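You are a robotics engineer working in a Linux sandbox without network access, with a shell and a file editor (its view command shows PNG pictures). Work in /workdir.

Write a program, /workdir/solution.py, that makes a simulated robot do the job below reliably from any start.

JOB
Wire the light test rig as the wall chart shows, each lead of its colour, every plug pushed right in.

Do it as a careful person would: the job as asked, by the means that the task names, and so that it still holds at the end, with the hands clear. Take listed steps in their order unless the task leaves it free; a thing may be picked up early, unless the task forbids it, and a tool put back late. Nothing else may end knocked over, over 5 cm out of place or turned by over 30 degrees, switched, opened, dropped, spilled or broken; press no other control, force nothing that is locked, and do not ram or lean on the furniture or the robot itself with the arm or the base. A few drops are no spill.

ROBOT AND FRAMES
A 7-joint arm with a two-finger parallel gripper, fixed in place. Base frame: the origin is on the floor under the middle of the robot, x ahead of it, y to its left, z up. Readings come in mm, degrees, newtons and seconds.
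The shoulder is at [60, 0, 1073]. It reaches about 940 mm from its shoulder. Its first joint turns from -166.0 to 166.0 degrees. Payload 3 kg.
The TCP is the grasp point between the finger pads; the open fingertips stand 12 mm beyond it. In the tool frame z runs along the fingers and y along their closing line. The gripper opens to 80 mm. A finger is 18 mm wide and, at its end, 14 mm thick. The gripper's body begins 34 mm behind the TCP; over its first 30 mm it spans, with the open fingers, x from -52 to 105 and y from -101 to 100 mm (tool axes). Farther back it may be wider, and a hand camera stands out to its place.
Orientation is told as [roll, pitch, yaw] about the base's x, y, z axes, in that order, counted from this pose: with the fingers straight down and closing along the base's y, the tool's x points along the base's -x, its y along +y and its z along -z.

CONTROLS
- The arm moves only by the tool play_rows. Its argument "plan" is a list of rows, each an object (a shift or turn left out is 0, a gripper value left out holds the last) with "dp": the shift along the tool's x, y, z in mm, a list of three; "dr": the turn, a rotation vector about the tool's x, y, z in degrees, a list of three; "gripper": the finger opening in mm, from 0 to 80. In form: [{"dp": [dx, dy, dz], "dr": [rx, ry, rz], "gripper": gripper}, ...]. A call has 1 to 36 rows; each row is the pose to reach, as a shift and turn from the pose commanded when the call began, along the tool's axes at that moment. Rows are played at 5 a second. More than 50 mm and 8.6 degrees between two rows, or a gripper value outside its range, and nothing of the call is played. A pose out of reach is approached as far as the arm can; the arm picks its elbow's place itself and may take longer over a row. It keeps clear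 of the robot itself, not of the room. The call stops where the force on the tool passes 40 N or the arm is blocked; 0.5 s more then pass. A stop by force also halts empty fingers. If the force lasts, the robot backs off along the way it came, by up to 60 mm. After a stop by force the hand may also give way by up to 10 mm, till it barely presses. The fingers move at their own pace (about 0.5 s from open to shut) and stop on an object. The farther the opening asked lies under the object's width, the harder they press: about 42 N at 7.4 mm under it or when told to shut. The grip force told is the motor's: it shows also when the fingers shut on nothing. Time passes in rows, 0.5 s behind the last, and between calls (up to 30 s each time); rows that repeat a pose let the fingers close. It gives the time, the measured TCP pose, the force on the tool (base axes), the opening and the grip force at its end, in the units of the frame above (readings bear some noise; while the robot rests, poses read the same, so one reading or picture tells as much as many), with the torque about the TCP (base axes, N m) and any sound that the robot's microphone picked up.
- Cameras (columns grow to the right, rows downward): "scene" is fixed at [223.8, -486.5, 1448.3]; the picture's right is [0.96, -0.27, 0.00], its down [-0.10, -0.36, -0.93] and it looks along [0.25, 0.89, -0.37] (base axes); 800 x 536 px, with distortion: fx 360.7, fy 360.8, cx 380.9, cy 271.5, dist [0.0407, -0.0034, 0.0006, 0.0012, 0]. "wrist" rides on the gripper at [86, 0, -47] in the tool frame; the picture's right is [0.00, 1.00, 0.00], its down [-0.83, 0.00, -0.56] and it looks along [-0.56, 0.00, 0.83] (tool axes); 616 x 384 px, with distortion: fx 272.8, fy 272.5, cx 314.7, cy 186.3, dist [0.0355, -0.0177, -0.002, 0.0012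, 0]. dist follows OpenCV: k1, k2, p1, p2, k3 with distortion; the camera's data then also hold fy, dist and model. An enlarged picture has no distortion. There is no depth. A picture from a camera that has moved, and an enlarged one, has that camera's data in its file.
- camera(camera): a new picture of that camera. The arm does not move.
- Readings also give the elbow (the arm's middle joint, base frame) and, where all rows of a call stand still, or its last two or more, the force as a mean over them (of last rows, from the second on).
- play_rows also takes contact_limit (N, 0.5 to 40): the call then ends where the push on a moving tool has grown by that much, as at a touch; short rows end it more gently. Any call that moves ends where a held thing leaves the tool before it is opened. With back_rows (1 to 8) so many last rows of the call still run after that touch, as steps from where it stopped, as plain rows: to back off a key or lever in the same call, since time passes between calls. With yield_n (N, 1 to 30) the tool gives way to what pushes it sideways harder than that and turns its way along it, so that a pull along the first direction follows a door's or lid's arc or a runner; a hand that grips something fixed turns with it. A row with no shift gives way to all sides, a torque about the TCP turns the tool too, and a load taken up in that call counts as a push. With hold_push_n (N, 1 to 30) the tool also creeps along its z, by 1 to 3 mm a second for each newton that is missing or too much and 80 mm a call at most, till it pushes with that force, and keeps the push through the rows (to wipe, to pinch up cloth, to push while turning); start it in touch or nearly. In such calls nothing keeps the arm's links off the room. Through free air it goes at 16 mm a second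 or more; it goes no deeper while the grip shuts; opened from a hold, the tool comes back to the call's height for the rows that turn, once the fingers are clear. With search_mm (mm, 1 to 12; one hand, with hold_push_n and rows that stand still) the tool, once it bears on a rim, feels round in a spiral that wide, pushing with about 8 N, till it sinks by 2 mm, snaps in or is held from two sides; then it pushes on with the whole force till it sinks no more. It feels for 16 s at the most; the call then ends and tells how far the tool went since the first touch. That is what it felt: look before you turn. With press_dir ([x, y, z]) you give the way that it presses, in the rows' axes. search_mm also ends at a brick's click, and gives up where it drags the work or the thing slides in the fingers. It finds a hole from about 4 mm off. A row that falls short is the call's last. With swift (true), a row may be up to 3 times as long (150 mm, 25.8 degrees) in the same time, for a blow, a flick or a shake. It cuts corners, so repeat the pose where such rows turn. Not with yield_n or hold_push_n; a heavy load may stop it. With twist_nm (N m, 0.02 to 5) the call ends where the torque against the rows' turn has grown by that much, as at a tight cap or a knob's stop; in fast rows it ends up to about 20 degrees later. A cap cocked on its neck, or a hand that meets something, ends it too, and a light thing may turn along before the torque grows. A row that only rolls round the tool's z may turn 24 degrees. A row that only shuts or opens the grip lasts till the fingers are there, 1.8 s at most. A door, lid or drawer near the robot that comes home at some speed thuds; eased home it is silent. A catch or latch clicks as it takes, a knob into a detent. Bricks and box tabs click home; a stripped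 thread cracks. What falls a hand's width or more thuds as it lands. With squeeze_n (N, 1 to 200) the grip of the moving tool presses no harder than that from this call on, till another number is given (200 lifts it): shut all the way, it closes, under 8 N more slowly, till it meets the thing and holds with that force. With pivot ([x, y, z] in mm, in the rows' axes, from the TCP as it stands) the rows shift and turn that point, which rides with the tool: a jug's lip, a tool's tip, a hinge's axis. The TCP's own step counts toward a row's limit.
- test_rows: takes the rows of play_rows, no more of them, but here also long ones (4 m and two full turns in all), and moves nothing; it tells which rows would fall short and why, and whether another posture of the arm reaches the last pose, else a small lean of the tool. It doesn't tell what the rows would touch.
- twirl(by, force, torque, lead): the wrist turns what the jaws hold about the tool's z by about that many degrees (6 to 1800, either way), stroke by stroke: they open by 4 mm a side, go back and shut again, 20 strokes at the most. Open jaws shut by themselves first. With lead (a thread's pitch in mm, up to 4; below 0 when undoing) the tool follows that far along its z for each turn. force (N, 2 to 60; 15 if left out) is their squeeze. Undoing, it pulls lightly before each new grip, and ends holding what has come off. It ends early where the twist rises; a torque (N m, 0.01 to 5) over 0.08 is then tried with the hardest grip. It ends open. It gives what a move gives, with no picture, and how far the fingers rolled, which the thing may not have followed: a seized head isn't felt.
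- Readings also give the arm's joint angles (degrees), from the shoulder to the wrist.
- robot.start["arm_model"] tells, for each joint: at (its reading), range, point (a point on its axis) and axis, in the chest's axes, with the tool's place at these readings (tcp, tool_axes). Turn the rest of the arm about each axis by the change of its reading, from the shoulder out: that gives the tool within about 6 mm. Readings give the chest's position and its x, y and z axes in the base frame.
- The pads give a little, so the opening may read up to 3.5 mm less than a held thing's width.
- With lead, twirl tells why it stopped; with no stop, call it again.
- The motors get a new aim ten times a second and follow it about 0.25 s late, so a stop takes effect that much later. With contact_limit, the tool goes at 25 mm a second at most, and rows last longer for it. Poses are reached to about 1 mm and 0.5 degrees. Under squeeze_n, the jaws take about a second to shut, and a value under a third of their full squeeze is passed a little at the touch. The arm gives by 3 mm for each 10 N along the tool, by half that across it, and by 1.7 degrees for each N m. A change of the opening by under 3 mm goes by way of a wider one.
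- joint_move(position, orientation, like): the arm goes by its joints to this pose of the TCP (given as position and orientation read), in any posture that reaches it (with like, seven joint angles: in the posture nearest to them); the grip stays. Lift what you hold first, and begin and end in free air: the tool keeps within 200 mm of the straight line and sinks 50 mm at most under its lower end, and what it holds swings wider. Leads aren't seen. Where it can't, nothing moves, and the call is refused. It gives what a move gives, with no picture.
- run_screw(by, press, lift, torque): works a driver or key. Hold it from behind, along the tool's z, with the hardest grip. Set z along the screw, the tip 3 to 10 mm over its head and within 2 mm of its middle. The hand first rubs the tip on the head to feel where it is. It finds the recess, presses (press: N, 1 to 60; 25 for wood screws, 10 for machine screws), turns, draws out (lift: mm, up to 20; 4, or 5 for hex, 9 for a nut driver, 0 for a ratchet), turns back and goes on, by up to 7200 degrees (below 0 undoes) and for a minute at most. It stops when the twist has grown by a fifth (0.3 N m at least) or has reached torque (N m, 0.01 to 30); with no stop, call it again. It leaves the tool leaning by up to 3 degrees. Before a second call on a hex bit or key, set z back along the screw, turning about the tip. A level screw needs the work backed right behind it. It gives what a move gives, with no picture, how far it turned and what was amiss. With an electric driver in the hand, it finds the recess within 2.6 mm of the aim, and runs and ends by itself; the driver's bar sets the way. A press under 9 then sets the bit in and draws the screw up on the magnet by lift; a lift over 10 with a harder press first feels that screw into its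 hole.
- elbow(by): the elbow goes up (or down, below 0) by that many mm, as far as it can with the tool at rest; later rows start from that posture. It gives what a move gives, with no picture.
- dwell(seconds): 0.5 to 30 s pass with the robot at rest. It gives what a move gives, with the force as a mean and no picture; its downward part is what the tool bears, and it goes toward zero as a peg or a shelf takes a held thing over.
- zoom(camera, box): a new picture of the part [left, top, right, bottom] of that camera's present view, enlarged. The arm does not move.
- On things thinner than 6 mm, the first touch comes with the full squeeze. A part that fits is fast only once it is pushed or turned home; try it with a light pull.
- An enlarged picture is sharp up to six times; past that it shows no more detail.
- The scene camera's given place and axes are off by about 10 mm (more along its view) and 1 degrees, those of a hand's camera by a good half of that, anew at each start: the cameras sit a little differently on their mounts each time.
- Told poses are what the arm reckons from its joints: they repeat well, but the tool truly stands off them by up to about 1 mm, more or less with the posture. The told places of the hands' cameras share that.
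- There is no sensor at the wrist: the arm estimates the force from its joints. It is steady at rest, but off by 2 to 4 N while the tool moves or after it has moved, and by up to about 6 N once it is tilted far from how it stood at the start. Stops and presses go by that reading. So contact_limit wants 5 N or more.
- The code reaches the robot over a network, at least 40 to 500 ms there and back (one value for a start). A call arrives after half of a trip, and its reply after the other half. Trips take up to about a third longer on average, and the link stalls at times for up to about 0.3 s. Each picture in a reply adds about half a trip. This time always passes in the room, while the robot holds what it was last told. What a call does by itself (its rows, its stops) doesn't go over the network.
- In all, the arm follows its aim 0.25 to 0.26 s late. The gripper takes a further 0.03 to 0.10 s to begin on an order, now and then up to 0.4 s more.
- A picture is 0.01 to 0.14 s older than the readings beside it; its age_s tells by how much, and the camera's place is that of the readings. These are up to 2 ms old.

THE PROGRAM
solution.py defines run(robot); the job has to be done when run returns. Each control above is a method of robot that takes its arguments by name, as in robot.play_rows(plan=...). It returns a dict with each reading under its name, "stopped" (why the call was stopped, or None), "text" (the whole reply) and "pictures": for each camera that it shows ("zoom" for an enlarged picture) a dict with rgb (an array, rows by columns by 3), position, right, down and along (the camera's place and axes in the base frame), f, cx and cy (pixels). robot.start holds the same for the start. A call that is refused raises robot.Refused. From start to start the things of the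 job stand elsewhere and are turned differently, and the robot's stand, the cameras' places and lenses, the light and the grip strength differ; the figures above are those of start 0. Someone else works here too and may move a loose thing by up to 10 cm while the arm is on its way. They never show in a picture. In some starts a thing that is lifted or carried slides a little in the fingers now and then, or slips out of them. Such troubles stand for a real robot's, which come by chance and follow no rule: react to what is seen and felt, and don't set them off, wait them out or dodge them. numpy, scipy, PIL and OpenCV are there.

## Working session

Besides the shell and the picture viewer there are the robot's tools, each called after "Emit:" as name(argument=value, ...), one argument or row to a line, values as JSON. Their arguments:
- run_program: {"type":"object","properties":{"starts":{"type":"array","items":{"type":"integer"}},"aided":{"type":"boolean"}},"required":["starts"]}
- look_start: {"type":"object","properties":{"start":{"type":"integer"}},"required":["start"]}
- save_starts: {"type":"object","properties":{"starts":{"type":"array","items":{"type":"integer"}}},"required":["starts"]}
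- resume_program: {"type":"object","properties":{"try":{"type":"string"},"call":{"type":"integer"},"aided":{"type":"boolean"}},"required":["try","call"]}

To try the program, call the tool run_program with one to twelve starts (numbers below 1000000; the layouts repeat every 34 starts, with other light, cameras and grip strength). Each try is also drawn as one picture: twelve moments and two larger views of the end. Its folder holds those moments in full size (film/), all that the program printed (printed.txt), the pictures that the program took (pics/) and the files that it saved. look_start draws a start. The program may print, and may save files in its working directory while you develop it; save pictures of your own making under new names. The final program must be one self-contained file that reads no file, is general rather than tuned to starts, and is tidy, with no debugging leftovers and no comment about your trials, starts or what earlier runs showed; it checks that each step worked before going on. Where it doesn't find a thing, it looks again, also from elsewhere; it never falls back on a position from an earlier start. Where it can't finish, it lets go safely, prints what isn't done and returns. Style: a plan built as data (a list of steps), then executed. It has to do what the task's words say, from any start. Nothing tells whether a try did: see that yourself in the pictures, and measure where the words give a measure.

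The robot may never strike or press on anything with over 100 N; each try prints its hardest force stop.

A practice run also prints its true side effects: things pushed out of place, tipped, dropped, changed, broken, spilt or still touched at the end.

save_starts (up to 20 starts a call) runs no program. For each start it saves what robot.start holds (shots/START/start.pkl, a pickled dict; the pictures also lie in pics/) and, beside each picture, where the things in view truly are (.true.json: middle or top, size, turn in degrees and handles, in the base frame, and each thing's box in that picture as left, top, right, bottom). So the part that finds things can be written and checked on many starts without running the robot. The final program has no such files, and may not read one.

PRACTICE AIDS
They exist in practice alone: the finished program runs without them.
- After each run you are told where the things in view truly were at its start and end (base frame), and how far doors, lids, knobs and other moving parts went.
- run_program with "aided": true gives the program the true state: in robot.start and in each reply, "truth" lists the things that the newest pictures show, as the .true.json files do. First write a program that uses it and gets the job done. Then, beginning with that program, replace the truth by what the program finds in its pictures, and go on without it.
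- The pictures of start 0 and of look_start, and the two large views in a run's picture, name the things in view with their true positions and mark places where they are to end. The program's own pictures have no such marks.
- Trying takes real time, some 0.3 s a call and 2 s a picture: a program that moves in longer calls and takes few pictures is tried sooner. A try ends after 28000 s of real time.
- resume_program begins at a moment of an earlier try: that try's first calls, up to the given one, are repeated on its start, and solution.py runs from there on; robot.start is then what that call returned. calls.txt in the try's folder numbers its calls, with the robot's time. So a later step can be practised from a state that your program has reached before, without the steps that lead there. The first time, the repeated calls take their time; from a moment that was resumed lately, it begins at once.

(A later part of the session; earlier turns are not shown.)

```bash
cd /workdir && cat src/30_rig.py src/35_chart.py src/40_bench.py
```

```text
# ---------------------------------------------------------------- finding the rig

def rig_guesses(view, shoulder):
    """Rig frames that would explain a row of a red, a green and a blue lamp, best first."""
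    rgb = cv2.GaussianBlur(view.rgb, (0, 0), 1).astype(np.float32)
    tint, lamps = purity(rgb) / (rgb + 15), []
    for i, least in enumerate((0.5, 0.25, 0.3)):
        mask = cv2.morphologyEx((tint[..., i] > least).astype(np.uint8), cv2.MORPH_OPEN, disc(2.9))
        _, _, stats, middles = cv2.connectedComponentsWithStats(mask)
        places = view.at_height(middles, USUAL_BENCH_HEIGHT + 60)
        depths = (places - view.place) @ view.axes[2]
        areas = stats[:, cv2.CC_STAT_AREA] * (depths / view.focal[0]) ** 2
        lamps.append(places[1:][((depths > 0) & (areas > 1500) & (areas < 25000))[1:]])
    guesses = []
    for red, green, blue in itertools.product(*lamps):
        misfit = abs(np.linalg.norm(blue - red) - (SOCKETS["blue IN"] - SOCKETS["red IN"])) \
            + 2 * np.linalg.norm((red + blue) / 2 - green)
        middle = Frame((red + green + blue) / 3, heading_of(blue - red) + 90)
        rig = Frame(middle.world(-SOCKETS["green IN"], -BOX_DEPTH / 2, -60), middle.heading)
        s, n, _ = rig.local(shoulder)
        if misfit < 90 and abs(s) < 400 and -900 < n < -450:
            guesses.append((misfit + abs(s) / 10 + abs(n) / 10, rig))
    return [rig for _, rig in sorted(guesses, key=lambda guess: guess[0])]


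def dark_discs(view, rig):
    """The pixels of the socket-sized dark discs on the boxes' fronts."""
    scale = 0.5
    along, up = np.meshgrid(np.arange(-420, 360, scale), np.arange(-5, 90, scale))
    points = rig.world(along, 0, up)
    shade = view.sample(points, view.rgb.max(2).astype(np.float32))
    smooth = cv2.GaussianBlur(shade, (0, 0), 1 / scale)
    around = cv2.erode(smooth, disc(7.5 / scale) - np.pad(disc(6 / scale), 3))
    contrast = (around - smooth) / (around + 10) * cv2.erode(view.sample(points, view.unhidden()), disc(8 / scale))
    pixels = []
    for peak in zip(*np.nonzero((contrast > 0.2) & (contrast == cv2.dilate(contrast, disc(6 / scale))))):
        depth = around[peak] - smooth[peak]
        dark = np.clip((around[peak] - shade) / depth - 0.3, 0, 0.4) / 0.4
        dark *= np.hypot(along - along[peak], up - up[peak]) < 5
        if 15 < dark.sum() * scale ** 2 < 60:
            pixels.append(view.pixel(np.tensordot(dark, points, 2) / dark.sum()))
    return np.reshape(pixels, (-1, 2))


def socket_marks(view, rig, slack):
    """Name the dark discs by the sockets' spacing; they may lie `slack` off their due places."""
    pixels, built, best, marks = dark_discs(view, rig), np.array(list(SOCKETS.values())), 0, {}
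    if len(pixels) < 2:
        return marks
    seen = rig.local(view.at_height(pixels, rig.origin[2] + SOCKET_Z)) @ (1, 1j, 0)
    for (i, j), (a, b) in itertools.product(itertools.permutations(range(len(seen)), 2),
                                            itertools.combinations(range(len(built)), 2)):
        stretch = (seen[j] - seen[i]) / (built[b] - built[a])
        due = seen[i] + stretch * (built - built[a])
        off = np.abs(due[:, None] - seen)
        found = (off.min(1) < 3) & (np.abs(due - built) < slack)
        score = found.sum() - np.abs(due - built).mean() / (4 * slack)
        if abs(stretch - 1) < 0.15 and score > best:
            best = score
            marks = {name: pixels[k] for name, k, hit in zip(SOCKETS, off.argmin(1), found) if hit}
    return marks


def adjust(sightings, rig, mount, height_doubt):
    """Fit the rig's frame, its sockets' places and the camera's mount to all socket sightings."""
    names, built = list(SOCKETS), np.array(list(SOCKETS.values()))

    def unpack(x):
        return Frame(rig.origin + x[6:9], rig.heading + x[9]), built + x[10:]

    def misfit(x):
        frame, places = unpack(x)
        terms = [x[:3] / 20, x[3:6] / 2, [x[8] / height_doubt], [x[9] / 30], x[10:] / 2]
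        for view, marks in sightings:
            view.correct(x[:6])
            for name, pixel in marks.items():
                point = frame.world(places[names.index(name)], 0, SOCKET_Z)
                terms.append((view.pixel(point) - pixel) / view.focal * np.linalg.norm(point - view.place))
        return np.concatenate(terms)

    fit = optimize.least_squares(misfit, np.r_[mount, np.zeros(4 + len(names))], loss="soft_l1", f_scale=0.7)
    frame, places = unpack(fit.x)
    return frame, dict(zip(names, places)), fit.x[:6], float(np.sqrt(np.mean(misfit(fit.x)[8 + len(names):] ** 2)))


# ---------------------------------------------------------------- reading the chart

@dataclass(frozen=True)
class Lead:
    colour: str
    sockets: tuple

    def __str__(self):
        return f"{self.colour} lead from {self.sockets[0]} to {self.sockets[1]}"


def charted_leads(view, rig):
    """The leads that the chart shows: a wire drops from each socket and meets its mate at its foot."""
    along, up = np.meshgrid(np.arange(-400, 400, 0.5), np.arange(420, 110, -0.5))
    points = rig.world(along, WALL, up)
    rgb = view.sample(points).astype(np.float32)
    paper = cv2.morphologyEx(cv2.GaussianBlur(rgb, (0, 0), 1), cv2.MORPH_CLOSE, np.ones((1, 25), np.uint8))
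    ratio = rgb / (paper + 1)
    ink = (ratio.min(-1) < 0.62) * cv2.erode(view.sample(points, view.unhidden()), np.ones((1, 25), np.uint8))
    upright = cv2.morphologyEx(ink, cv2.MORPH_OPEN, np.ones((20, 1), np.uint8))
    counts = (np.diff(upright.astype(int), axis=1) > 0).sum(1)
    band = np.nonzero(ndimage.binary_erosion(counts == len(SOCKETS), iterations=12))[0]
    if not len(band):
        return []
    row, wires = band[-1], []
    for (columns,), name in zip(ndimage.find_objects(ndimage.label(upright[row])[0]), SOCKETS):
        column = (columns.start + columns.stop) // 2
        tint = purity(ratio[row - 10:row + 10, column].mean(0))
        drawn = ndimage.binary_closing(upright[row - 20:, column - 6:column + 7].any(1), iterations=12)
        wires.append((COLOURS[tint.argmax()] if tint.max() > 0.12 else "black", drawn[20:].argmin(), name))
    leads = []
    while wires:
        colour, foot, name = wires.pop(0)
        mates = [wire for wire in wires if wire[0] == colour and abs(wire[1] - foot) < 20]
        if not mates:
            return []
        wires.remove(mates[0])
        leads.append(Lead(colour, (name, mates[0][2])))
    return leads


# ---------------------------------------------------------------- seeing the leads

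def patch(along, across):
    """Spots that fill a rectangle of a plug's own plane, and its mirror image beyond the axis."""
    spots = np.add.outer(*(np.linspace(a, b, int((b - a) / 2.5) + 2) * k for (a, b), k in ((along, 1), (across, 1j))))
    return np.r_[spots.ravel(), spots.ravel().conj()]


# Where a plug shows its colour or black, and where it does not: weight, colour (else its own), spots.
PLUG_LOOKS = [(1.0, None, patch((-13, 13), (1, 6))), (-0.5, None, patch((-13, 13), (8.5, 10.5))),
              (-0.3, None, patch((15.5, 18), (1, 6))), (-0.3, None, patch((-21, -17), (5.5, 7.5))),
              (0.4, "black", patch((-23, -16), (0.5, 2))), (-0.3, "black", patch((16, 22), (0.5, 2))),
              (0.2, None, patch((-29, -26), (0.5, 1)))]
REAR_LOOKS = [(0.5, None, patch((-14.5, -12), (4, 6))), (-0.4, None, patch((-20.5, -18), (5, 7))),
              (0.5, "black", patch((-23, -18), (0.5, 2))), (0.2, None, patch((-30, -27), (0.5, 1)))]
FIT_STAGES = [(4, np.arange(0, 360, 15)), (4, np.r_[-8:9:8, 164:197:8]), (1.5, np.arange(-12, 13, 4)),
              (0.5, np.arange(-3, 4))]


@dataclass(eq=False)
class Plug:
    """A plug's middle and the way that its tip points, as complex numbers s + n j; it may dip its tip."""
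    colour: str
    spot: complex
    way: complex
    likeness: float = 0.0
    socket: str = None
    dip: float = 0.0

    @property
    def tail(self):
        return self.spot - self.way * PLUG_LENGTH / 2

    def overlaps(self, other):
        mine, theirs = (plug.spot + plug.way * np.arange(-12, 13, 3) for plug in (self, other))
        return np.abs(mine[:, None] - theirs).min() < 9


class TopView:
    """A picture redrawn as a map of the bench with 1 mm cells, and split by the leads' colours."""

    def __init__(self, view, rig):
        self.view, self.rig, self.corner = view, rig, complex(BENCH_LEFT, BENCH_FRONT)
        self.nadir = rig.spot_of(view.place)
        spots = np.add.outer(1j * np.arange(BENCH_FRONT, 0), np.arange(BENCH_LEFT, BENCH_RIGHT))
        points = rig.at(spots, PLUG_RADIUS)
        self.seen = cv2.erode(view.sample(points, view.unhidden()), disc(3), borderValue=0).astype(np.float32)
        rgb = view.sample(points)
        rgb[self.seen == 0] = np.median(rgb[self.seen > 0], axis=0)
        ground = cv2.resize(cv2.medianBlur(rgb[::3, ::3].copy(), 21), rgb.shape[1::-1])
        ratio = rgb / cv2.GaussianBlur(ground.astype(np.float32) + 1, (0, 0), 5)
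        tint = purity(ratio)
        matt = cv2.morphologyEx(ratio.max(-1), cv2.MORPH_OPEN, disc(2))
        paints = [*np.moveaxis((tint - 0.06) / (0.5, 0.22, 0.33), -1, 0),
                  (0.65 - matt) / 0.3 - 6 * np.maximum(tint.max(-1) - 0.06, 0)]
        self.paint = {colour: np.clip(paint, 0, 1) * self.seen for colour, paint in zip(COLOURS, paints)}

    def read(self, layer, spots):
        cells = np.asarray(spots) - self.corner
        return ndimage.map_coordinates(layer, [cells.imag.ravel(), cells.real.ravel()], order=1).reshape(cells.shape)

    def lowered(self, spots, z=SOCKET_Z):
        """Where raised things show on this map."""
        height = self.rig.local(self.view.place)[2]
        return self.nadir + (spots - self.nadir) * (height - PLUG_RADIUS) / (height - z)

    def socket_plug(self, due):
        """A plug that is due in a socket, as its rear shows; its likeness is low if the socket is empty."""
        spots = due.spot + np.add.outer(np.arange(-2, 2.1, 1.0), 1j * np.arange(-11, 5, 0.5)).ravel()
        scores = sum(weight * self.read(self.paint[paint or due.colour], self.lowered(spots[:, None] + 1j * shape))
                     .mean(1) for weight, paint, shape in REAR_LOOKS)
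        return replace(due, spot=spots[scores.argmax()], likeness=scores.max())

    def as_shown(self, plug):
        """The plug, put where its cable begins on this map."""
        return replace(plug, spot=self.lowered(plug.tail) + plug.spot - plug.tail) if plug.socket else plug

    def likeness(self, colour, spots, ways):
        return sum(weight * self.read(self.paint[paint or colour], spots[:, None] + ways[:, None] * shape).mean(1)
                   for weight, paint, shape in PLUG_LOOKS)

    def fit(self, colour, spot):
        """The plug near a spot that is most like what the map shows."""
        way = 1.0
        for shift, turns in FIT_STAGES:
            steps = shift * np.arange(-2, 3)
            a, b, turn = (grid.ravel() for grid in np.meshgrid(steps, steps[1:-1], turns))
            ways = way * np.exp(1j * np.radians(turn))
            spots = spot + ways * (a + 1j * b)
            scores = self.likeness(colour, spots, ways)
            spot, way = spots[scores.argmax()], ways[scores.argmax()]
        body = spot + way * patch((-11, 11), (0.5, 5.5))
        solid = np.mean(np.max([self.read(paint, body) for paint in self.paint.values()], 0) > 0.35)
        return Plug(colour, spot, way, scores.max() - 2 * (1 - solid))

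    def dip(self, side_view, plug):
        """How far its cable tips a plug onto its nose: the slope at which this map and one from aside agree."""
        def mismatch(dip, aside):
            heights = PLUG_RADIUS + (PLUG_BODY / 2 - shape.real) * np.tan(np.radians(dip))
            mine, theirs = (top.read(top.paint[plug.colour], top.lowered(plug.spot + plug.way * (shape + off), heights))
                            for top, off in ((self, 0), (side_view, 1j * aside)))
            return np.mean((mine - theirs) ** 2) + (aside ** 2 + abs(dip) / 4) / 1000

        shape = np.add.outer(np.arange(-36, PLUG_BODY / 2, 1.5), 1j * np.arange(-11, 11.1, 0.5)).ravel()
        return min(itertools.product(range(-6, 33, 2), np.arange(-2.5, 2.6, 0.5)), key=lambda fit: mismatch(*fit))[0]

    def plugs(self, colour, reach):
        """The loose plugs of a colour within `reach` to either side of the camera."""
        depth = cv2.distanceTransform((self.paint[colour] > 0.4).astype(np.uint8), cv2.DIST_L2, 5)
        depth[:, np.abs(np.arange(BENCH_LEFT, BENCH_RIGHT) - self.nadir.real) > reach] = 0
        found = []
        while depth.max() > 4:
            row, column = np.unravel_index(depth.argmax(), depth.shape)
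            found.append(self.fit(colour, self.corner + complex(column, row)))
            middle = found[-1].spot - self.corner
            for x, y in ((column, row), (middle.real, middle.imag)):
                cv2.circle(depth, (int(x), int(y)), 9, 0, -1)
        return found

    def cable(self, colour):
        """Masks of the thin lines of a colour, and of what may hide such lines."""
        drawn = (self.paint[colour] > 0.45).astype(np.uint8)
        hidden = np.max([self.seen == 0, cv2.morphologyEx(drawn, cv2.MORPH_OPEN, disc(5))]
                        + [self.paint[other] > 0.3 for other in COLOURS if other != colour], 0)
        hidden = cv2.dilate(hidden.astype(np.uint8), disc(2)) > 0
        return (drawn > 0) & ~hidden, hidden

    def follow(self, plug, length):
        """Step by step, the likeliest courses of a plug's cable, with their last ways and their costs."""
        drawn, hidden = self.cable(plug.colour)
        off = np.minimum((ndimage.distance_transform_edt(~drawn) / 3) ** 2, np.where(hidden, 0.4, 1.2)) - 0.6
        turns = np.radians([-160, -45, -32, -22, -15, -9, -4, 0, 4, 9, 15, 22, 32, 45, 160, 180])
        courses, ways = np.array([[self.as_shown(plug).tail]]), np.array([-plug.way])
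        bends = costs = np.zeros(1)
        for _ in range(int(length / CABLE_STEP)):
            ways = ways[:, None] * np.exp(1j * turns)
            spots = courses[:, -1:] + ways * CABLE_STEP
            costs = (costs[:, None] + 0.9 + self.read(off, spots) + self.read(off, spots + ways * CABLE_STEP) / 2
                     + np.minimum(2 * turns ** 2 + 4 * (turns - bends[:, None]) ** 2, 4)).ravel()
            spots, ways, order = spots.ravel(), ways.ravel(), costs.argsort()
            cells = np.round(spots / 2.5) + 1000 * np.round(np.angle(ways) / 0.2)
            kept = order[np.sort(np.unique(cells[order], return_index=True)[1])[:600]]
            courses, bends = np.c_[courses[kept // len(turns)], spots[kept]], turns[kept % len(turns)]
            ways, costs = ways[kept], costs[kept]
            yield courses, ways, costs

    def course(self, plug, length):
        """The likeliest course of a plug's cable, and where along it the cable shows."""
        *_, (courses, _, _) = self.follow(plug, length)
        near = cv2.dilate(self.cable(plug.colour)[0].astype(np.float32), disc(1.5))
        return courses[0], self.read(near, courses[0]) > 0.5

    def links(self, plugs):
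        """For each two plugs, how unlike one cable the best course between them is, and that course."""
        best = {}
        for plug in plugs:
            due = CABLE_LENGTHS[plug.colour]
            for courses, ways, costs in self.follow(plug, due + 80):
                misfit = max(abs(CABLE_STEP * (courses.shape[1] - 1) - due) - 35, 0) / 8
                for other in plugs:
                    arrival = costs + misfit + np.abs(courses[:, -1] - self.as_shown(other).tail) / 3 \
                        + 2 * np.abs(ways - other.way)
                    best[frozenset((plug, other))] = min(
                        best.get(frozenset((plug, other)), (np.inf, None)), (arrival.min(), courses[arrival.argmin()]),
                        key=lambda link: link[0])
        return best

    def covered(self, colour, courses):
        """The area of a colour's cable that lies along some courses."""
        along = np.zeros(self.seen.shape, np.uint8)
        for cells in (course - self.corner for course in courses):
            cv2.polylines(along, [np.c_[cells.real, cells.imag].round().astype(np.int32)], False, 1, 9)
        return np.sum(self.cable(colour)[0] * along, dtype=int)


class Twins:
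    """Keeps track of which ends belong together where two leads share a colour.

    A guess has a cost, four ends (two of one lead, then two of the other) and for each end a leeway,
    which tells how readily it may have moved since.
    """
    STILL, DRAGGED = 12.0, 50.0

    def __init__(self):
        self.guesses, self.stirred = [(0.0, (None,) * 4, (self.STILL,) * 4)], True

    def note(self, plug, moved):
        """Take in that the hand puts a plug somewhere else, which may drag its mate along."""
        for k, (cost, ends, leeways) in enumerate(self.guesses):
            for i in (i for i, end in enumerate(ends) if end is plug):
                self.guesses[k] = (cost, ends[:i] + (moved,) + ends[i + 1:],
                                   leeways[:i ^ 1] + (self.DRAGGED,) + leeways[(i ^ 1) + 1:])
                self.stirred = True

    @staticmethod
    def drift(old, new, leeway):
        if old is None or new is None:
            return 0.0
        if new.socket:
            return 50.0 * (new.socket != old.socket)
        return min(abs(new.spot - old.spot) + 25 * abs(new.way - old.way), 150) / leeway

    @staticmethod
    def side_by_side(a, b):
        """Whether two plugs lie as the ends of one lead do when it is laid out folded."""
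        across = (b.spot - a.spot) / a.way
        apart = abs(across.imag) + 1j * across.real
        return not (a.socket or b.socket) and abs(a.way - b.way) < 0.3 and abs(apart - 52) < 12

    def looks(self, pairing, links, top):
        """How badly a pairing fits the picture."""
        whole = [pair for pair in pairing if None not in pair]
        shown = sum(top.covered(next(iter(pair)).colour, [links[pair][1] for pair in whole]) for pair in whole[:1])
        return sum(min(links[pair][0], 20) - 8 * self.side_by_side(*pair) for pair in whole) - shown / 50

    def pairs(self, ends, top):
        """Sort the ends now seen into two leads."""
        steps = [(sum(map(self.drift, before, order, leeways)), cost, before, order)
                 for order in itertools.permutations((ends + [None] * 4)[:4]) for cost, before, leeways in self.guesses]
        links = top.links(ends) if self.stirred or min(step[0] for step in steps) > 3 else None
        best = {}
        for drift, cost, before, order in sorted(steps, key=lambda step: step[0] + step[1]):
            pairing = frozenset((frozenset(order[:2]), frozenset(order[2:])))
            if pairing not in best:
                best[pairing] = (cost + drift + (self.looks(pairing, links, top) if links else 0),
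                                 tuple(new or old for new, old in zip(order, before)), (self.STILL,) * 4)
        self.guesses, self.stirred = sorted(best.values(), key=lambda guess: guess[0]), False
        likeliest = self.guesses[0][1]
        return [[end for end in pair if end in ends] for pair in (likeliest[:2], likeliest[2:])]


class Survey:
    """The plugs in the sockets and on the bench, and the room between the leads, from top views."""

    def __init__(self, tops, seats):
        self.tops, self.read = tops, tops[0].read
        found = [max((top.socket_plug(due) for top in tops if abs((top.nadir - due.spot).real) < 175),
                     key=lambda plug: plug.likeness) for due in seats]
        self.inserted = [plug for plug in found if plug.likeness > 0.6]
        sighted = [(plug.likeness - abs(plug.spot - top.nadir) / 2000, plug)
                   for top in tops for colour in COLOURS for plug in top.plugs(colour, 175)
                   if not any(plug.overlaps(top.as_shown(other)) for other in self.inserted)]
        self.loose = []
        for _, plug in sorted(sighted, key=lambda sighting: -sighting[0]):
            if plug.likeness > 0.8 and not any(plug.overlaps(other) for other in self.loose):
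                self.loose.append(plug)
        columns = np.arange(BENCH_LEFT, BENCH_RIGHT)
        nearest = np.argmin([np.abs(columns - top.nadir.real) + 1000 * (1 - top.seen) for top in tops], 0)
        self.cover = {colour: np.choose(nearest, [top.paint[colour] > least for top in tops]).astype(np.float32)
                      for colour, least in zip(COLOURS, (0.4, 0.4, 0.4, 0.75))}
        self.clutter = np.max(list(self.cover.values()), 0)
        self.bodies = np.zeros_like(self.clutter)
        for plug in self.loose:
            ends = [plug.spot + plug.way * along - tops[0].corner for along in (-8, 8)]
            cv2.line(self.bodies, *((round(end.real), round(end.imag)) for end in ends), 1.0, 11)
        self.room = cv2.distanceTransform((self.clutter + self.bodies == 0).astype(np.uint8), cv2.DIST_L2, 5)

    def top_over(self, spot):
        return min(self.tops, key=lambda top: abs(top.nadir - spot))

    def foreign(self, plug, spots):
        """How many of some spots show other things: cables beside the plug, cables across it, and other plugs."""
        own = (spots - plug.spot) / plug.way
        on_plug = (np.abs(own.imag) < np.interp(own.real, (-30, -18, 17, 17.1), (6, 10, 10, 4), left=0)) \
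            & (own.real < PLUG_LENGTH / 2 + 2)
        on_body = (np.abs(own.imag) < 5) & (np.abs(own.real) < 10)
        across = sum(self.read(self.cover[colour], spots[on_body if colour == "black" else on_plug]).sum()
                     for colour in COLOURS if colour != plug.colour)
        return np.array([self.read(self.clutter, spots[~on_plug]).sum(), across,
                         self.read(self.bodies, spots[~on_plug]).sum()])
```

```bash
cd /workdir && cat src/50_grasp.py
```

```text
# ---------------------------------------------------------------- choosing grasps

FINGER_REACH, FINGER_WIDTH, FINGER_THICKNESS = 12.0, 18.0, 14.0
PLUGGING_LEAN = 16.0                  # keeps the hand off the bulbs and the camera off the bench
PLUGGING_ALONG = -6.0                 # the fingers hold the rear of the plug's body
WRIST_RANGE = (-108.0, 198.0)         # the hand's headings, counted from the arm's own direction
LOW, RAISED = 0.7, 4.7                # the fingertips' heights; raised ones pass over a cable
HOVER, DRAG_COST = 130.0, 4.0


def lattice(low, high, pitch=14.0):
    return np.array(list(itertools.product(*(np.linspace(a, b, int((b - a) / pitch) + 2)
                                             for a, b in zip(low, high)))))


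# The hand in tool axes: its body, the block on its front, the camera and the wrist.
HAND = np.vstack([lattice((-28, -101, -100), (28, 101, -34)), lattice((-52, -16, -77), (-29, 16, -43)),
                  lattice((30, -18, -75), (105, 18, -43)), lattice((-50, -50, -270), (50, 50, -100), 40)])
FINGER = np.vstack([corners((-9, 0, -10), (9, FINGER_THICKNESS, FINGER_REACH)), corners((-10, 0, -34), (10, 26, -25))])

# What stands about, in the rig frame: the boxes, the knob, the bulbs, the wall and what adjoins the bench.
FIXTURES = [((-378, 0, 0), (315, WALL, 77)), ((-250, 20, 0), (-210, 60, 90)), ((72, 20, 0), (302, 60, 142)),
            ((-900, WALL, 0), (900, WALL + 200, 900)), ((BENCH_RIGHT + 6, -500, 0), (900, WALL, 100))]


@dataclass
class Grasp:
    """How the hand is put on a plug. Facing 1 has the camera over the cable, -1 over the tip.

    `along` is the place gripped, in the plug's own plane; behind its tail that is a piece of its cable,
    which runs the way `bend`.
    """
    plug: Plug
    facing: int
    lean: float
    along: complex
    aside: float = 0.0
    skew: float = 0.0
    lift: float = LOW
    gap: float = 6.0
    bend: complex = 1.0
    cost: float = 0.0

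    @property
    def on_cable(self):
        return abs(self.along) > PLUG_LENGTH / 2

    @property
    def piece(self):
        """What comes between the fingers."""
        if not self.on_cable:
            return self.plug
        return Plug(self.plug.colour, self.plug.spot + self.plug.way * self.along, self.plug.way * self.bend)

    @property
    def opening(self):
        skew, radius = np.radians(abs(self.skew)), 3.0 if self.on_cable else PLUG_RADIUS
        return 2 * radius / np.cos(skew) + FINGER_WIDTH * np.tan(skew) + 2 * (self.gap + abs(self.aside))

    @property
    def over_axis(self):
        lean = np.radians(abs(self.lean))
        return FINGER_REACH * np.cos(lean) + FINGER_WIDTH / 2 * np.sin(lean) + self.lift - PLUG_RADIUS

    @property
    def height(self):
        """The TCP's height over the bench. A plug that dips rests on the front edge of its body."""
        tipped = (PLUG_BODY / 2 - self.along.real) * np.sin(np.radians(self.plug.dip))
        return self.over_axis + tipped + (SOCKET_Z if self.plug.socket else PLUG_RADIUS)

    @property
    def way(self):
        return self.piece.way * self.facing * np.exp(1j * np.radians(self.skew))

    @property
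    def spot(self):
        along = self.along + self.over_axis * np.sin(np.radians(self.plug.dip))
        return self.plug.spot + self.plug.way * along + 1j * self.way * self.aside

    def holding(self, plug):
        """The same hold once the fingers have lined the plug up, with the plug somewhere else."""
        return replace(self, plug=plug, aside=0.0, skew=0.0, gap=5.0)

    def likeness(self, other):
        """1 for much the same grasp, less for one near by."""
        apart = abs(self.plug.spot + self.plug.way * self.along - other.plug.spot - other.plug.way * other.along)
        return 1.0 if apart < 6 and self.lift == other.lift else 0.3 * (apart < 25)


def natural_swing(plug, goal, anchor):
    """The turn that points a plug at the boxes without ever pointing it back along its own lead."""
    direct = np.angle(1j / plug.way, deg=True)
    now, then = plug.spot - anchor, goal - anchor
    swing = np.angle(then / now, deg=True) + np.angle(1j / then, deg=True) - np.angle(plug.way / now, deg=True)
    return float(direct if abs(direct) < 100 else swing)


class Planner:
    """Finds grasps and resting places that the wrist can reach and that leave the hand clear."""

    def __init__(self, arm, rig, survey, inserted, misses):
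        self.arm, self.rig, self.survey, self.misses = arm, rig, survey, misses
        self.blocks = np.array(FIXTURES + [((plug.spot.real - 8, -42, 30), (plug.spot.real + 8, 0, 51))
                                           for plug in inserted], float)

    def pose(self, grasp):
        """The hand's pose for a grasp, with the heading as the wrist would wind to it."""
        place = self.rig.at(grasp.spot, grasp.height)
        middle = self.arm.azimuth(place) + np.mean(WRIST_RANGE)
        return Pose(place, middle + wrap(self.rig.heading_of(grasp.way) - middle), grasp.lean - grasp.plug.dip)

    def clear(self, pose, opening):
        finger = FINGER + (0, opening / 2, 0)
        points = self.rig.local(pose.place + np.vstack([HAND, finger, finger * (1, -1, 1)]) @ pose.axes.T)[:, None]
        return np.maximum(self.blocks[:, 0] - points, points - self.blocks[:, 1]).max(-1).min() > 4

    def reachable(self, pose, spare=0.0):
        winding = pose.heading - self.arm.azimuth(pose.place)
        return WRIST_RANGE[0] + spare <= winding <= WRIST_RANGE[1] - spare \
            and STRETCH_RANGE[0] < self.arm.stretch(pose) < STRETCH_RANGE[1]

    def feasible(self, grasp, spare=0.0):
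        pose = self.pose(grasp)
        return self.reachable(pose.shifted(HOVER * UP), spare) and self.clear(pose, grasp.opening)

    def in_the_way(self, grasp):
        """A cost for the things that the fingers would land on or sweep up."""
        reach = grasp.opening / 2 + FINGER_THICKNESS + 1
        zone = np.add.outer(np.arange(-12, 13, 1.5), 1j * np.arange(-reach, reach, 1.5))
        weights = (0.012 if grasp.lift >= RAISED else 0.32, 0.32, 1.0)
        return self.survey.foreign(grasp.piece, grasp.spot + grasp.way * zone) @ weights

    def way_out(self, grasp):
        """The shift that draws a plug's tip from its socket, or from under a cable, before it is lifted."""
        back = -bearing(self.rig.heading_of(grasp.plug.way))
        if grasp.plug.socket:
            return 40 * back
        zone = np.add.outer(np.arange(12, 30.0), 1j * np.arange(-13, 14.0))
        if grasp.on_cable or self.survey.foreign(grasp.plug, grasp.plug.spot + grasp.plug.way * zone).sum() < 10:
            return np.zeros(3)
        return back * next((far for far in (30, 20, 10) if self.clear(self.pose(grasp).shifted(far * back), 14)), 0)

    def best(self, grasps, extra):
        """The cheapest feasible one of some grasps, or None. Those like a grasp that has failed cost more."""
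        def cost(grasp):
            odd = (abs(grasp.skew) + abs(grasp.aside)) / 30 + (6 - grasp.gap) / 20 + (grasp.lift - LOW) / 6
            return odd + self.in_the_way(grasp) + 5 * sum(map(grasp.likeness, self.misses)) + extra(grasp)

        rated = [replace(grasp, cost=cost(grasp)) for grasp in grasps if grasp.opening <= 80]
        return next((grasp for grasp in sorted(rated, key=lambda grasp: grasp.cost) if self.feasible(grasp)), None)

    def for_plugging(self, plug, swing, curl_cost):
        def extra(grasp):
            return curl_cost * (abs(self.rig.heading - self.pose(grasp).heading - swing) > 180)

        styles = itertools.product((0, -8, 8, -16, 16), (0, -10, 10, -20, 20), (LOW, RAISED), (6, 3))
        return self.best((Grasp(plug, 1, PLUGGING_LEAN, PLUGGING_ALONG, *style) for style in styles), extra)

    def for_shifting(self, plug, swing):
        """A grasp to lay the plug somewhere handier; at need one that only drags it out by its cable."""
        def extra(grasp):
            if grasp.on_cable:
                return DRAG_COST + abs(grasp.along) / 80
            pose = self.pose(grasp)
            end = pose.heading + swing - self.arm.azimuth(pose.place)
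            return abs(grasp.along) / 30 + max(WRIST_RANGE[0] - 75 - end, end - WRIST_RANGE[1] - 75, 0) / 20

        course, shown = self.survey.top_over(plug.spot).course(plug, 130)
        course = (course - plug.spot) / plug.way
        pieces = [(course[i], np.exp(1j * np.angle(course[i - 1] - course[i + 1])))
                  for i in range(3, len(course) - 3, 2) if shown[i] and abs(course[i]) > 36]
        grasps = [Grasp(plug, facing, 0.0, along, skew=skew, gap=4.0, bend=bend)
                  for facing, (along, bend), skew in itertools.product((1, -1), pieces, (0, -25, 25, -50, 50))]
        styles = itertools.product((0, -7, 7, 14), (0, -14, 14, -27, 27), (0, -15, 15, -30, 30), (LOW, RAISED))
        return self.best(grasps + [Grasp(plug, facing, 0.0, *style, gap=4.5) for style in styles for facing in (1, -1)],
                         extra)

    def resting_spots(self, move, near):
        """Spots where a plug may be laid, each with a cost; best is free room near a given spot."""
        spots = np.add.outer(np.arange(BENCH_LEFT + 60, BENCH_RIGHT - 110, 15.0),
                             1j * np.arange(BENCH_FRONT + 60, -90, 15.0)).ravel()
        costs = np.maximum(40 - self.survey.read(self.survey.room, spots), 0) / 12 \
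            + np.abs(spots - near) / 200 + np.abs(spots - move.goal.spot) / 400 \
            + np.maximum(-200 - spots.imag, 0) / 50 \
            + np.maximum(np.abs(spots - move.anchor) - CABLE_LENGTHS[move.plug.colour] + 100, 0) / 15 \
            + np.maximum(70 - np.abs(spots - move.anchor), 0) / 25
        return spots, costs

    def laid_for_plugging(self, move):
        """The hold in which to lay the held plug down, turned so far that it can be taken up for plugging."""
        grasp, hand = move.grasp, self.arm.pose
        swing = move.swing - (hand.heading - self.pose(grasp).heading) - grasp.skew
        spots, costs = self.resting_spots(move, grasp.plug.spot + self.rig.spot_of(hand.place) - grasp.spot)
        options = [(cost + abs(abs(left) - 45) / 120, spot, left) for cost, spot in zip(costs, spots)
                   for left in np.arange(0, abs(swing) + 15, 15.0) * np.sign(swing)]
        for _, spot, left in sorted(options, key=lambda option: option[0]):
            laid = grasp.holding(Plug(grasp.plug.colour, spot, 1j * np.exp(-1j * np.radians(left))))
            if abs(self.pose(laid).heading - hand.heading - (swing - left)) < 90 and self.feasible(laid) \
                    and self.feasible(Grasp(laid.plug, 1, PLUGGING_LEAN, PLUGGING_ALONG), 20):
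                return laid
        return grasp

    def dragged_out(self, move):
        """The hold in which to leave the held cable, drawn away from its plug and not turned."""
        grasp, plug = move.grasp, move.plug
        pull = (grasp.spot - plug.spot) / abs(grasp.spot - plug.spot)
        spots, costs = self.resting_spots(move, plug.spot)
        held = spots + grasp.spot - plug.spot
        costs += np.abs(spots - plug.spot - 70 * pull) / 40 + np.maximum(BENCH_FRONT + 25 - held.imag, 0) / 10 \
            + np.maximum(np.abs(held - move.anchor) + abs(grasp.along) - CABLE_LENGTHS[plug.colour] + 70, 0) / 10
        holds = (replace(grasp, plug=replace(plug, spot=spot)) for spot in spots[costs.argsort()])
        return next((hold for hold in holds if self.feasible(hold)
                     and abs(self.pose(hold).heading - self.arm.pose.heading) < 90), grasp)
```

```bash
cd /workdir && cat src/60_job.py
```

```text
# ---------------------------------------------------------------- the job

SEATED_OUT = 12.5                     # how far a seated plug's middle stands before the boxes
PLUG_WIDTHS, CABLE_WIDTHS = (11.0, 14.2), (0.8, 6.0)
CARRY_Z, CLEAR_Z = 115.0, 165.0
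SHIFT_COST, STUCK_COST = 1.5, 40.0
MOVES_PER_LEAD, ROUNDS = 8, 3

# Places of the hand camera in the rig frame, with its turn from the rig's heading and its tilt.
SOCKET_LOOKS = [(120, -170, 215, 0, 44), (-130, -170, 215, 0, 44), (-290, -170, 215, -40, 42),
                (-100, -150, 225, -40, 25), (170, -150, 225, 40, 25), (-60, -150, 215, 40, 42)]
CHART_LOOKS = [(-40, -190, 330, 0, 70), (0, -210, 290, 0, 76), (-90, -220, 340, 0, 66)]
BENCH_LOOKS = [(-260, -172, 380, 0, 12), (-20, -172, 380, 0, 12), (220, -172, 380, 0, 12)]
# How far the camera stands behind a plug, its height and its tilt; the later ones suit plugs near the robot.
CLOSE_LOOKS = [(18, 225, 26), (55, 222, 35), (90, 210, 44)]
SIDE_STEPS = (135, -135, 95, -95)
# How far a held plug is taken to dip, at each try to push it in.
PUSH_TRIES = (0, 9, 0)


@dataclass
class Move:
    """One plug's way toward its goal. Its cable ends at the anchor; its lead's sockets lie `span` apart."""
    plug: Plug
    goal: Plug
    anchor: complex
    span: float = 0.0
    swing: float = 0.0
    cost: float = 0.0
    grasp: Grasp = None
    plugs_in: bool = False


@dataclass
class Effort:
    """What a lead has taken since one of its plugs last went in."""
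    shifts: int = 0
    misses: tuple = ()
    trouble: Trouble = None


class Wiring:
    """What is known of the rig and its leads, and the ways to look at them and to handle them."""

    def __init__(self, robot):
        self.robot, self.arm = robot, Arm(robot)
        self.eye = Eye(self.arm)
        self.rig = self.survey = self.held = None
        self.sockets, self.sightings, self.leads, self.twins = dict(SOCKETS), [], [], Twins()
        self.ends, self.filled, self.presses, self.fresh, self.effort = {}, set(), Counter(), False, Effort()

    # ---- looking

    def look_at_pose(self, pose):
        too_far = max(self.arm.stretch(pose) + 15 - STRETCH_RANGE[1], 0)
        self.arm.go(pose.shifted(-too_far * bearing(self.arm.azimuth(pose.place))), opening=80)
        self.arm.straighten()
        return self.eye.look()

    def look_from(self, s, n, z, turn, tilt):
        return self.look_at_pose(self.eye.pose_for(self.rig.world(s, n, z), self.rig.heading + turn, tilt))

    def room_views(self):
        yield from (View(picture) for picture in self.robot.start["pictures"].values())
        for azimuth in (70, 25, -20, -65):
            place = self.arm.shoulder + 380 * bearing(azimuth) + 80 * UP
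            yield self.look_at_pose(self.eye.pose_for(place, azimuth, 45))
            yield View(self.robot.camera(camera="scene")["pictures"]["scene"])

    def find_rig(self):
        for view in self.room_views():
            for self.rig in rig_guesses(view, self.arm.shoulder)[:1]:
                closer = rig_guesses(self.look_from(SOCKETS["green IN"], -230, 340, 0, 40), self.arm.shoulder)
                if closer:
                    self.rig = replace(closer[0], heading=wrap(closer[0].heading))
                    return
        raise Trouble("the rig is not to be seen")

    def fit_rig(self, height, doubt):
        level = replace(self.rig, origin=np.r_[self.rig.origin[:2], height])
        self.rig, self.sockets, self.eye.mount, misfit = adjust(self.sightings, level, self.eye.mount, doubt)
        return misfit

    def find_sockets(self):
        for look in SOCKET_LOOKS * 2:
            view = self.look_from(*look)
            marks = socket_marks(view, self.rig, 25 if self.sightings else 60)
            if len(marks) >= 4:
                self.sightings.append((view, marks))
                if self.fit_rig(USUAL_BENCH_HEIGHT, 5) > 1:
                    self.sightings.clear()
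                if len(self.sightings) >= len(SOCKET_LOOKS):
                    return
        if len(self.sightings) < 3:
            raise Trouble("the sockets are not to be made out")

    def read_chart(self):
        for look in CHART_LOOKS:
            self.leads = sorted(charted_leads(self.look_from(*look), self.rig),
                                key=lambda lead: SOCKETS[lead.sockets[1]])
            if self.leads:
                return
        raise Trouble("the chart is not to be read")

    def look_over_bench(self, aside=0.0):
        near = self.rig.spot_of(self.arm.pose.place).real
        looks = BENCH_LOOKS if near < BENCH_LOOKS[1][0] else BENCH_LOOKS[::-1]
        seats = [self.seated(lead.colour, socket) for lead in self.leads for socket in lead.sockets
                 if socket in self.filled]
        self.survey = Survey([TopView(self.look_from(s + aside, *rest), self.rig) for s, *rest in looks], seats)
        for colour in {lead.colour for lead in self.leads}:
            self.sort_ends([lead for lead in self.leads if lead.colour == colour])
        self.fresh = True

    def sort_ends(self, leads):
        """Share the plugs of one colour out among the chart's leads of that colour."""
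        ends = [plug for plug in self.survey.inserted + self.survey.loose
                if plug.colour == leads[0].colour][:2 * len(leads)]
        groups = [ends] * len(leads)
        if len(leads) == 2 and ends:
            groups = self.twins.pairs(ends, self.survey.top_over(np.mean([end.spot for end in ends])))
            groups.sort(key=lambda group: sum(end.spot.real / len(group) for end in group))
        shares = [dict(zip(leads, order)) for order in itertools.permutations(groups)]
        self.ends.update(min(shares, key=lambda share: sum(end.socket not in (None, *lead.sockets)
                                                           for lead in leads for end in share[lead])))

    def feel_bench(self):
        """Touch a free spot of the bench: its height settles those of the plugs and the sockets."""
        self.look_over_bench()
        spots = np.add.outer(np.arange(-250, 200, 10.0), 1j * np.arange(BENCH_FRONT + 35, -100, 10.0)).ravel()
        spot = spots[np.argmax(np.minimum(self.survey.read(self.survey.room, spots), 70) - np.abs(spots + 150j) / 20)]
        touch = Pose(self.rig.at(spot, FINGER_REACH), self.rig.heading)
        self.arm.go(touch.shifted(100 * UP), touch.shifted(10 * UP), opening=20)
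        reached = self.arm.move(touch.shifted(-8 * UP), step=1.2, contact_limit=6)
        height = self.arm.pose.place[2] - FINGER_REACH
        self.arm.go(touch.shifted(100 * UP))
        if reached or abs(height - self.rig.origin[2]) > 6:
            raise Trouble("the bench was not felt where it was seen")
        self.fit_rig(height, 0.1)
        self.look_over_bench()

    # ---- choosing

    def seated(self, colour, socket):
        """A plug as it stands when pushed right into a socket."""
        return Plug(colour, complex(self.sockets[socket], -SEATED_OUT), 1j, socket=socket)

    def is_home(self, lead, plug):
        """Whether a plug sits in one of its sockets as deep as the others; each press lessens the doubt."""
        if plug.socket not in lead.sockets:
            return False
        out = np.median([other.spot.imag for other in self.survey.inserted]) - plug.spot.imag
        return out < 1.75 + 0.7 * self.presses[plug.socket]

    def is_wired(self, lead):
        return sum(self.is_home(lead, plug) for plug in self.ends[lead]) == 2

    def handiest_order(self):
        """The order in which a lead is least likely to be in the way of another one's plugs."""
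        def threat(lead, later):
            """What a wired lead would cover of a later one, and how far that one hems it in now."""
            left, right = (self.seated(lead.colour, socket).tail for socket in lead.sockets)
            span = abs(right - left)
            depth = 0.42 * np.sqrt(CABLE_LENGTHS[lead.colour] ** 2 - span ** 2)
            spots = np.array([plug.spot for plug in self.ends[later]], complex) - (left + right) / 2
            bight = np.hypot(spots.real / (span / 2 + 15), spots.imag / depth)
            hemmed = sum(min(planner.in_the_way(Grasp(plug, 1, PLUGGING_LEAN, PLUGGING_ALONG)) / 10, 1)
                         for plug in self.ends[lead]
                         if any(abs(plug.spot - other.spot) < 130 for other in self.ends[later]))
            return np.clip(1 - np.abs(spots) * (1 - 1 / bight) / 70, 0, 1).sum() + hemmed

        planner = self.planner()
        threats = {pair: threat(*pair) for pair in itertools.permutations(self.leads, 2)}
        return min(itertools.permutations(self.leads),
                   key=lambda order: sum(threats[pair] for pair in itertools.combinations(order, 2)))

    def planner(self, survey=None):
        return Planner(self.arm, self.rig, survey or self.survey, self.survey.inserted, self.effort.misses)

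    def rate(self, planner, move, effort):
        """Settle a move's grasp. The more often the lead has been shifted, the tighter a grasp may be."""
        swing = natural_swing(move.plug, move.goal.spot - 40j, move.anchor)
        shift_cost = SHIFT_COST * (1 + effort.shifts)
        direct = planner.for_plugging(move.plug, swing, 1 + move.span / 100)
        options = [(direct.cost, direct, True) if direct else (STUCK_COST, None, False)]
        if not direct or direct.cost > shift_cost:
            shift = planner.for_shifting(move.plug, swing)
            options += [(shift_cost + shift.cost, shift, False)] if shift else []
        cost, grasp, plugs_in = min(options, key=lambda option: option[0])
        return replace(move, cost=cost, swing=swing, grasp=grasp, plugs_in=plugs_in)

    def choose_move(self, lead):
        """The next move: plugs that sit amiss are seen to first, then the lead's plugs go toward their sockets."""
        for other in self.leads:
            for plug in self.ends[other]:
                stray = plug.socket not in (None, *other.sockets)
                if stray or other is lead and plug.socket and not self.is_home(lead, plug):
                    plug.spot = complex(self.sockets[plug.socket], min(plug.spot.imag - 2, -SEATED_OUT))
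                    grasp = Grasp(plug, 1, PLUGGING_LEAN, PLUGGING_ALONG, gap=4.0)
                    return Move(plug, plug, plug.tail, grasp=grasp, plugs_in=not stray)
        planner, ends, options = self.planner(), self.ends[lead], []
        goals = [self.seated(lead.colour, socket) for socket in lead.sockets]
        span = abs(goals[1].spot - goals[0].spot)
        for plug, (goal, other) in itertools.product(ends, itertools.permutations(goals)):
            mate = next((end for end in ends if end is not plug), other)
            if plug.socket or mate.socket == goal.socket:
                continue
            move, later = self.rate(planner, Move(plug, goal, mate.tail, span), self.effort), 0.6
            stretch = abs(mate.tail - goal.tail)
            if not mate.socket and stretch < CABLE_LENGTHS[lead.colour] - 50:
                later = min(self.rate(planner, Move(mate, other, goal.tail, span), Effort()).cost, 5)
            options.append((move.cost + 0.8 * later + stretch / 2000, move))
        if not options:
            raise Trouble("a plug is not to be seen")
        return min(options, key=lambda option: option[0])[1]

    def look_closer(self, move):
        """Look at the plug from near by, with the wrist already wound, and settle the move."""
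        plug, grasp, heading = move.plug, move.grasp, self.planner().pose(move.grasp).heading
        rear = grasp.piece.spot + grasp.way * min(((plug.spot - grasp.piece.spot) / grasp.way).real, 0)
        poses = [self.eye.pose_for(self.rig.at(rear - back * grasp.way, z), heading, tilt)
                 for back, z, tilt in CLOSE_LOOKS]
        pose = max(poses, key=lambda pose: min(self.arm.stretch(pose), 310))
        top = TopView(self.look_at_pose(pose), self.rig)
        seen = top.fit(plug.colour, plug.spot)
        if seen.likeness < 0.7 or abs(seen.spot - plug.spot) > 12 or abs(seen.way - plug.way) > 0.4:
            raise Trouble("the plug no longer lies where it was seen")
        plug.spot, plug.way = seen.spot, seen.way
        planner = self.planner(Survey([top], []))
        move = self.rate(planner, move, self.effort)
        if move.plugs_in:
            move.grasp.plug = replace(plug, dip=self.look_from_aside(planner, pose, top, plug))
        return planner, move

    def look_from_aside(self, planner, pose, top, plug):
        """How far the plug dips; a slight dip does no harm and is taken as none."""
        left = bearing(self.rig.heading_of(1j * plug.way))
        poses = [aside for aside in (pose.shifted(step * left) for step in SIDE_STEPS)
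                 if planner.reachable(aside) and planner.clear(aside.shifted(25 * self.rig.axes[1] - 25 * UP), 80)]
        dip = top.dip(TopView(self.look_at_pose(poses[0]), self.rig), plug) if poses else 0
        return min(dip, 24) if dip > 4 else 0

    # ---- handling

    def rise(self):
        """Take the empty hand up; just above the plugs it opens wide, so that nothing stays wedged in it."""
        start, (_, n, z) = self.arm.pose, self.rig.local(self.arm.pose.place)
        if z < CLEAR_Z - 5:
            back = -self.rig.axes[1] * np.clip(n + 50, 0, 30)
            self.arm.go(start.shifted(0.4 * back + 18 * UP))
            self.arm.grip(np.clip(self.arm.width, PLUG_LENGTH + 6, 80))
            self.arm.go(start.shifted(back + 45 * UP), start.shifted(back + (CLEAR_Z - z) * UP))

    def take_hold(self, planner, grasp):
        """Grip a plug or its cable, and tell the grasp that came of it. Fingers that meet a cable stay above it."""
        pose = planner.pose(grasp)
        self.arm.go(pose.shifted(HOVER * UP), pose.shifted(24 * UP), opening=grasp.opening, step=30)
        self.arm.move(pose, step=3, contact_limit=7)
        short = self.arm.pose.place[2] - pose.place[2]
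        if short > 1.5:
            if grasp.lift + short > RAISED or grasp.on_cable:
                raise Trouble("a finger came down on something")
            grasp = replace(grasp, lift=RAISED)
            self.arm.go(planner.pose(grasp))
        width, (least, most) = self.arm.grip(0), CABLE_WIDTHS if grasp.on_cable else PLUG_WIDTHS
        if not least < width < most:
            raise Trouble("the fingers closed on " + ("nothing" if width < least else "something else"))
        return grasp

    def pick(self, planner, move):
        grasp = self.take_hold(planner, move.grasp)
        self.held, out = replace(move, grasp=grasp), planner.way_out(grasp)
        start = planner.pose(grasp).shifted(0 if grasp.plug.socket else 2 * UP)
        self.arm.go(start, start.shifted(out), start.shifted(out + (14 if grasp.on_cable else 30) * UP),
                    step=5 if grasp.plug.socket else 12)

    def carry(self, goal):
        """Turn the held plug over the open bench, with slack in its cable, and bring it over a pose."""
        def within_reach(spot):
            reach = max(CABLE_LENGTHS[move.plug.colour] - 100, abs(there - move.anchor))
            return move.anchor + (spot - move.anchor) * min(1, reach / abs(spot - move.anchor))

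        move, start = self.held, self.arm.pose
        here, there = (self.rig.spot_of(pose.place) for pose in (start, goal))
        middle = within_reach(complex((here + there).real / 2, min((here + there).imag / 2, -170)))
        self.arm.go(replace(start, place=self.rig.at(within_reach(here), CARRY_Z)),
                    Pose(self.rig.at(middle, CARRY_Z), start.heading + 0.7 * (goal.heading - start.heading), goal.lean),
                    replace(goal, place=self.rig.at(there, CARRY_Z)), step=25)
        if not move.grasp.on_cable and self.arm.width < PLUG_WIDTHS[0]:
            raise Trouble("the plug slipped in the fingers")

    def lay_down(self):
        planner, move = self.planner(), self.held
        laid = planner.dragged_out(move) if move.grasp.on_cable else planner.laid_for_plugging(move)
        pose = planner.pose(laid)
        self.twins.note(move.plug, laid.plug)
        if not laid.on_cable:
            self.carry(pose)
        self.arm.go(pose.shifted(18 * UP), step=12 if laid.on_cable else 25)
        self.arm.move(pose.shifted(0.5 * UP), step=3, contact_limit=7)
        self.let_go()

    def let_go(self):
        self.arm.grip(np.clip(self.arm.width + 10, 2 * PLUG_RADIUS + 10, 80))
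        self.held = None
        self.rise()

    def push(self, force, **options):
        """Push toward the boxes; tells whether a plug was heard to snap in."""
        inward = self.arm.axes.T @ self.rig.axes[1]
        reply = self.arm.play([{}] * 10, hold_push_n=force, press_dir=inward.tolist(), **options)
        return "snap" in reply.get("heard", "")

    def push_in(self, home):
        """Bring the held plug to a socket and feel it in; tells whether it snapped in."""
        inward = self.rig.axes[1]
        self.carry(home.shifted(-65 * inward))
        self.arm.go(home.shifted(-35 * inward + 20 * UP), home.shifted(-22 * inward), step=15)
        self.arm.move(home.shifted(4 * inward), step=2.5, contact_limit=6)
        early = "snap" in self.arm.reply.get("heard", "")
        if self.push(20, search_mm=5) or early or self.push(26, search_mm=5):
            return True
        self.arm.go(home.shifted(-45 * inward), step=10)
        return False

    def press_home(self, planner, move):
        self.presses[move.plug.socket] += 1
        self.take_hold(planner, move.grasp)
        self.push(20)
        self.let_go()

    def insert(self):
        planner, move = self.planner(), self.held
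        if not any(self.push_in(planner.pose(move.grasp.holding(replace(move.goal, dip=-dip)))) for dip in PUSH_TRIES):
            raise Trouble("the plug did not snap in")
        self.filled.add(move.goal.socket)
        self.twins.note(move.plug, move.goal)
        self.let_go()

    def recover(self):
        """Free the hand after a trouble; what it still holds is laid on the bench."""
        if self.held and self.arm.width > 2:
            with suppress(Trouble):
                self.lay_down()
        if self.held:
            self.twins.note(self.held.plug, None)
        with suppress(Trouble):
            self.let_go()

    def wire(self, lead):
        """Move the lead's plugs until both are seen in their sockets."""
        self.effort = Effort()
        for count in range(MOVES_PER_LEAD + 1):
            move = None
            try:
                if not self.fresh:
                    self.look_over_bench(aside=(35, 0, -35)[count % 3] if self.effort.trouble else 0)
                if self.is_wired(lead):
                    return
                if count == MOVES_PER_LEAD:
                    break
                self.fresh = False
                planner, move = self.planner(), self.choose_move(lead)
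                if move.grasp and not move.plug.socket:
                    planner, move = self.look_closer(move)
                if not move.grasp:
                    raise Trouble("the hand has no room at the plug")
                if move.plugs_in and move.plug.socket:
                    self.press_home(planner, move)
                elif move.plugs_in:
                    self.pick(planner, move)
                    self.insert()
                else:
                    self.pick(planner, move)
                    self.lay_down()
                self.effort = Effort(0 if move.plugs_in else self.effort.shifts + 1)
            except Trouble as trouble:
                print(f"{lead}: {trouble}; looking again")
                missed = (move.grasp,) if move and move.grasp else ()
                self.effort = Effort(self.effort.shifts, self.effort.misses + missed, trouble)
                self.recover()
        raise Trouble("its plugs are not both in their sockets")


# ---------------------------------------------------------------- the plan

@dataclass
class Step:
    """An entry of the plan. Its action raises Trouble unless it sees or feels that it has worked."""
    aim: str
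    action: Callable
    tries: int = 1
    vital: bool = False


def preparation_plan(job):
    return [Step("find the rig", job.find_rig, 2, vital=True),
            Step("locate the sockets", job.find_sockets, 2, vital=True),
            Step("read the chart", job.read_chart, 2, vital=True),
            Step("feel the bench's height", job.feel_bench, 3, vital=True)]


def wiring_plan(job):
    """The later rounds check each lead again, and mend what was left undone or has been disturbed."""
    return [Step(f"plug in the {lead}", partial(job.wire, lead)) for lead in job.handiest_order() * ROUNDS]


def execute(plan, job):
    """Carry the steps out in turn; tells whether all the vital ones worked."""
    for step in plan:
        for _ in range(step.tries):
            try:
                step.action()
                break
            except Trouble as trouble:
                print(f"Could not {step.aim}: {trouble}")
                if job.rig:
                    job.recover()
        else:
            if step.vital:
                return False
    return True


def run(robot):
    job = Wiring(robot)
    if not execute(preparation_plan(job), job):
        print("Not done: no lead is wired.")
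        return
    execute(wiring_plan(job), job)
    undone = [str(lead) for lead in job.leads if not job.is_wired(lead)]
    print(f"Not done: the {', the '.join(undone)}." if undone else "The rig is wired as the chart shows.")
```

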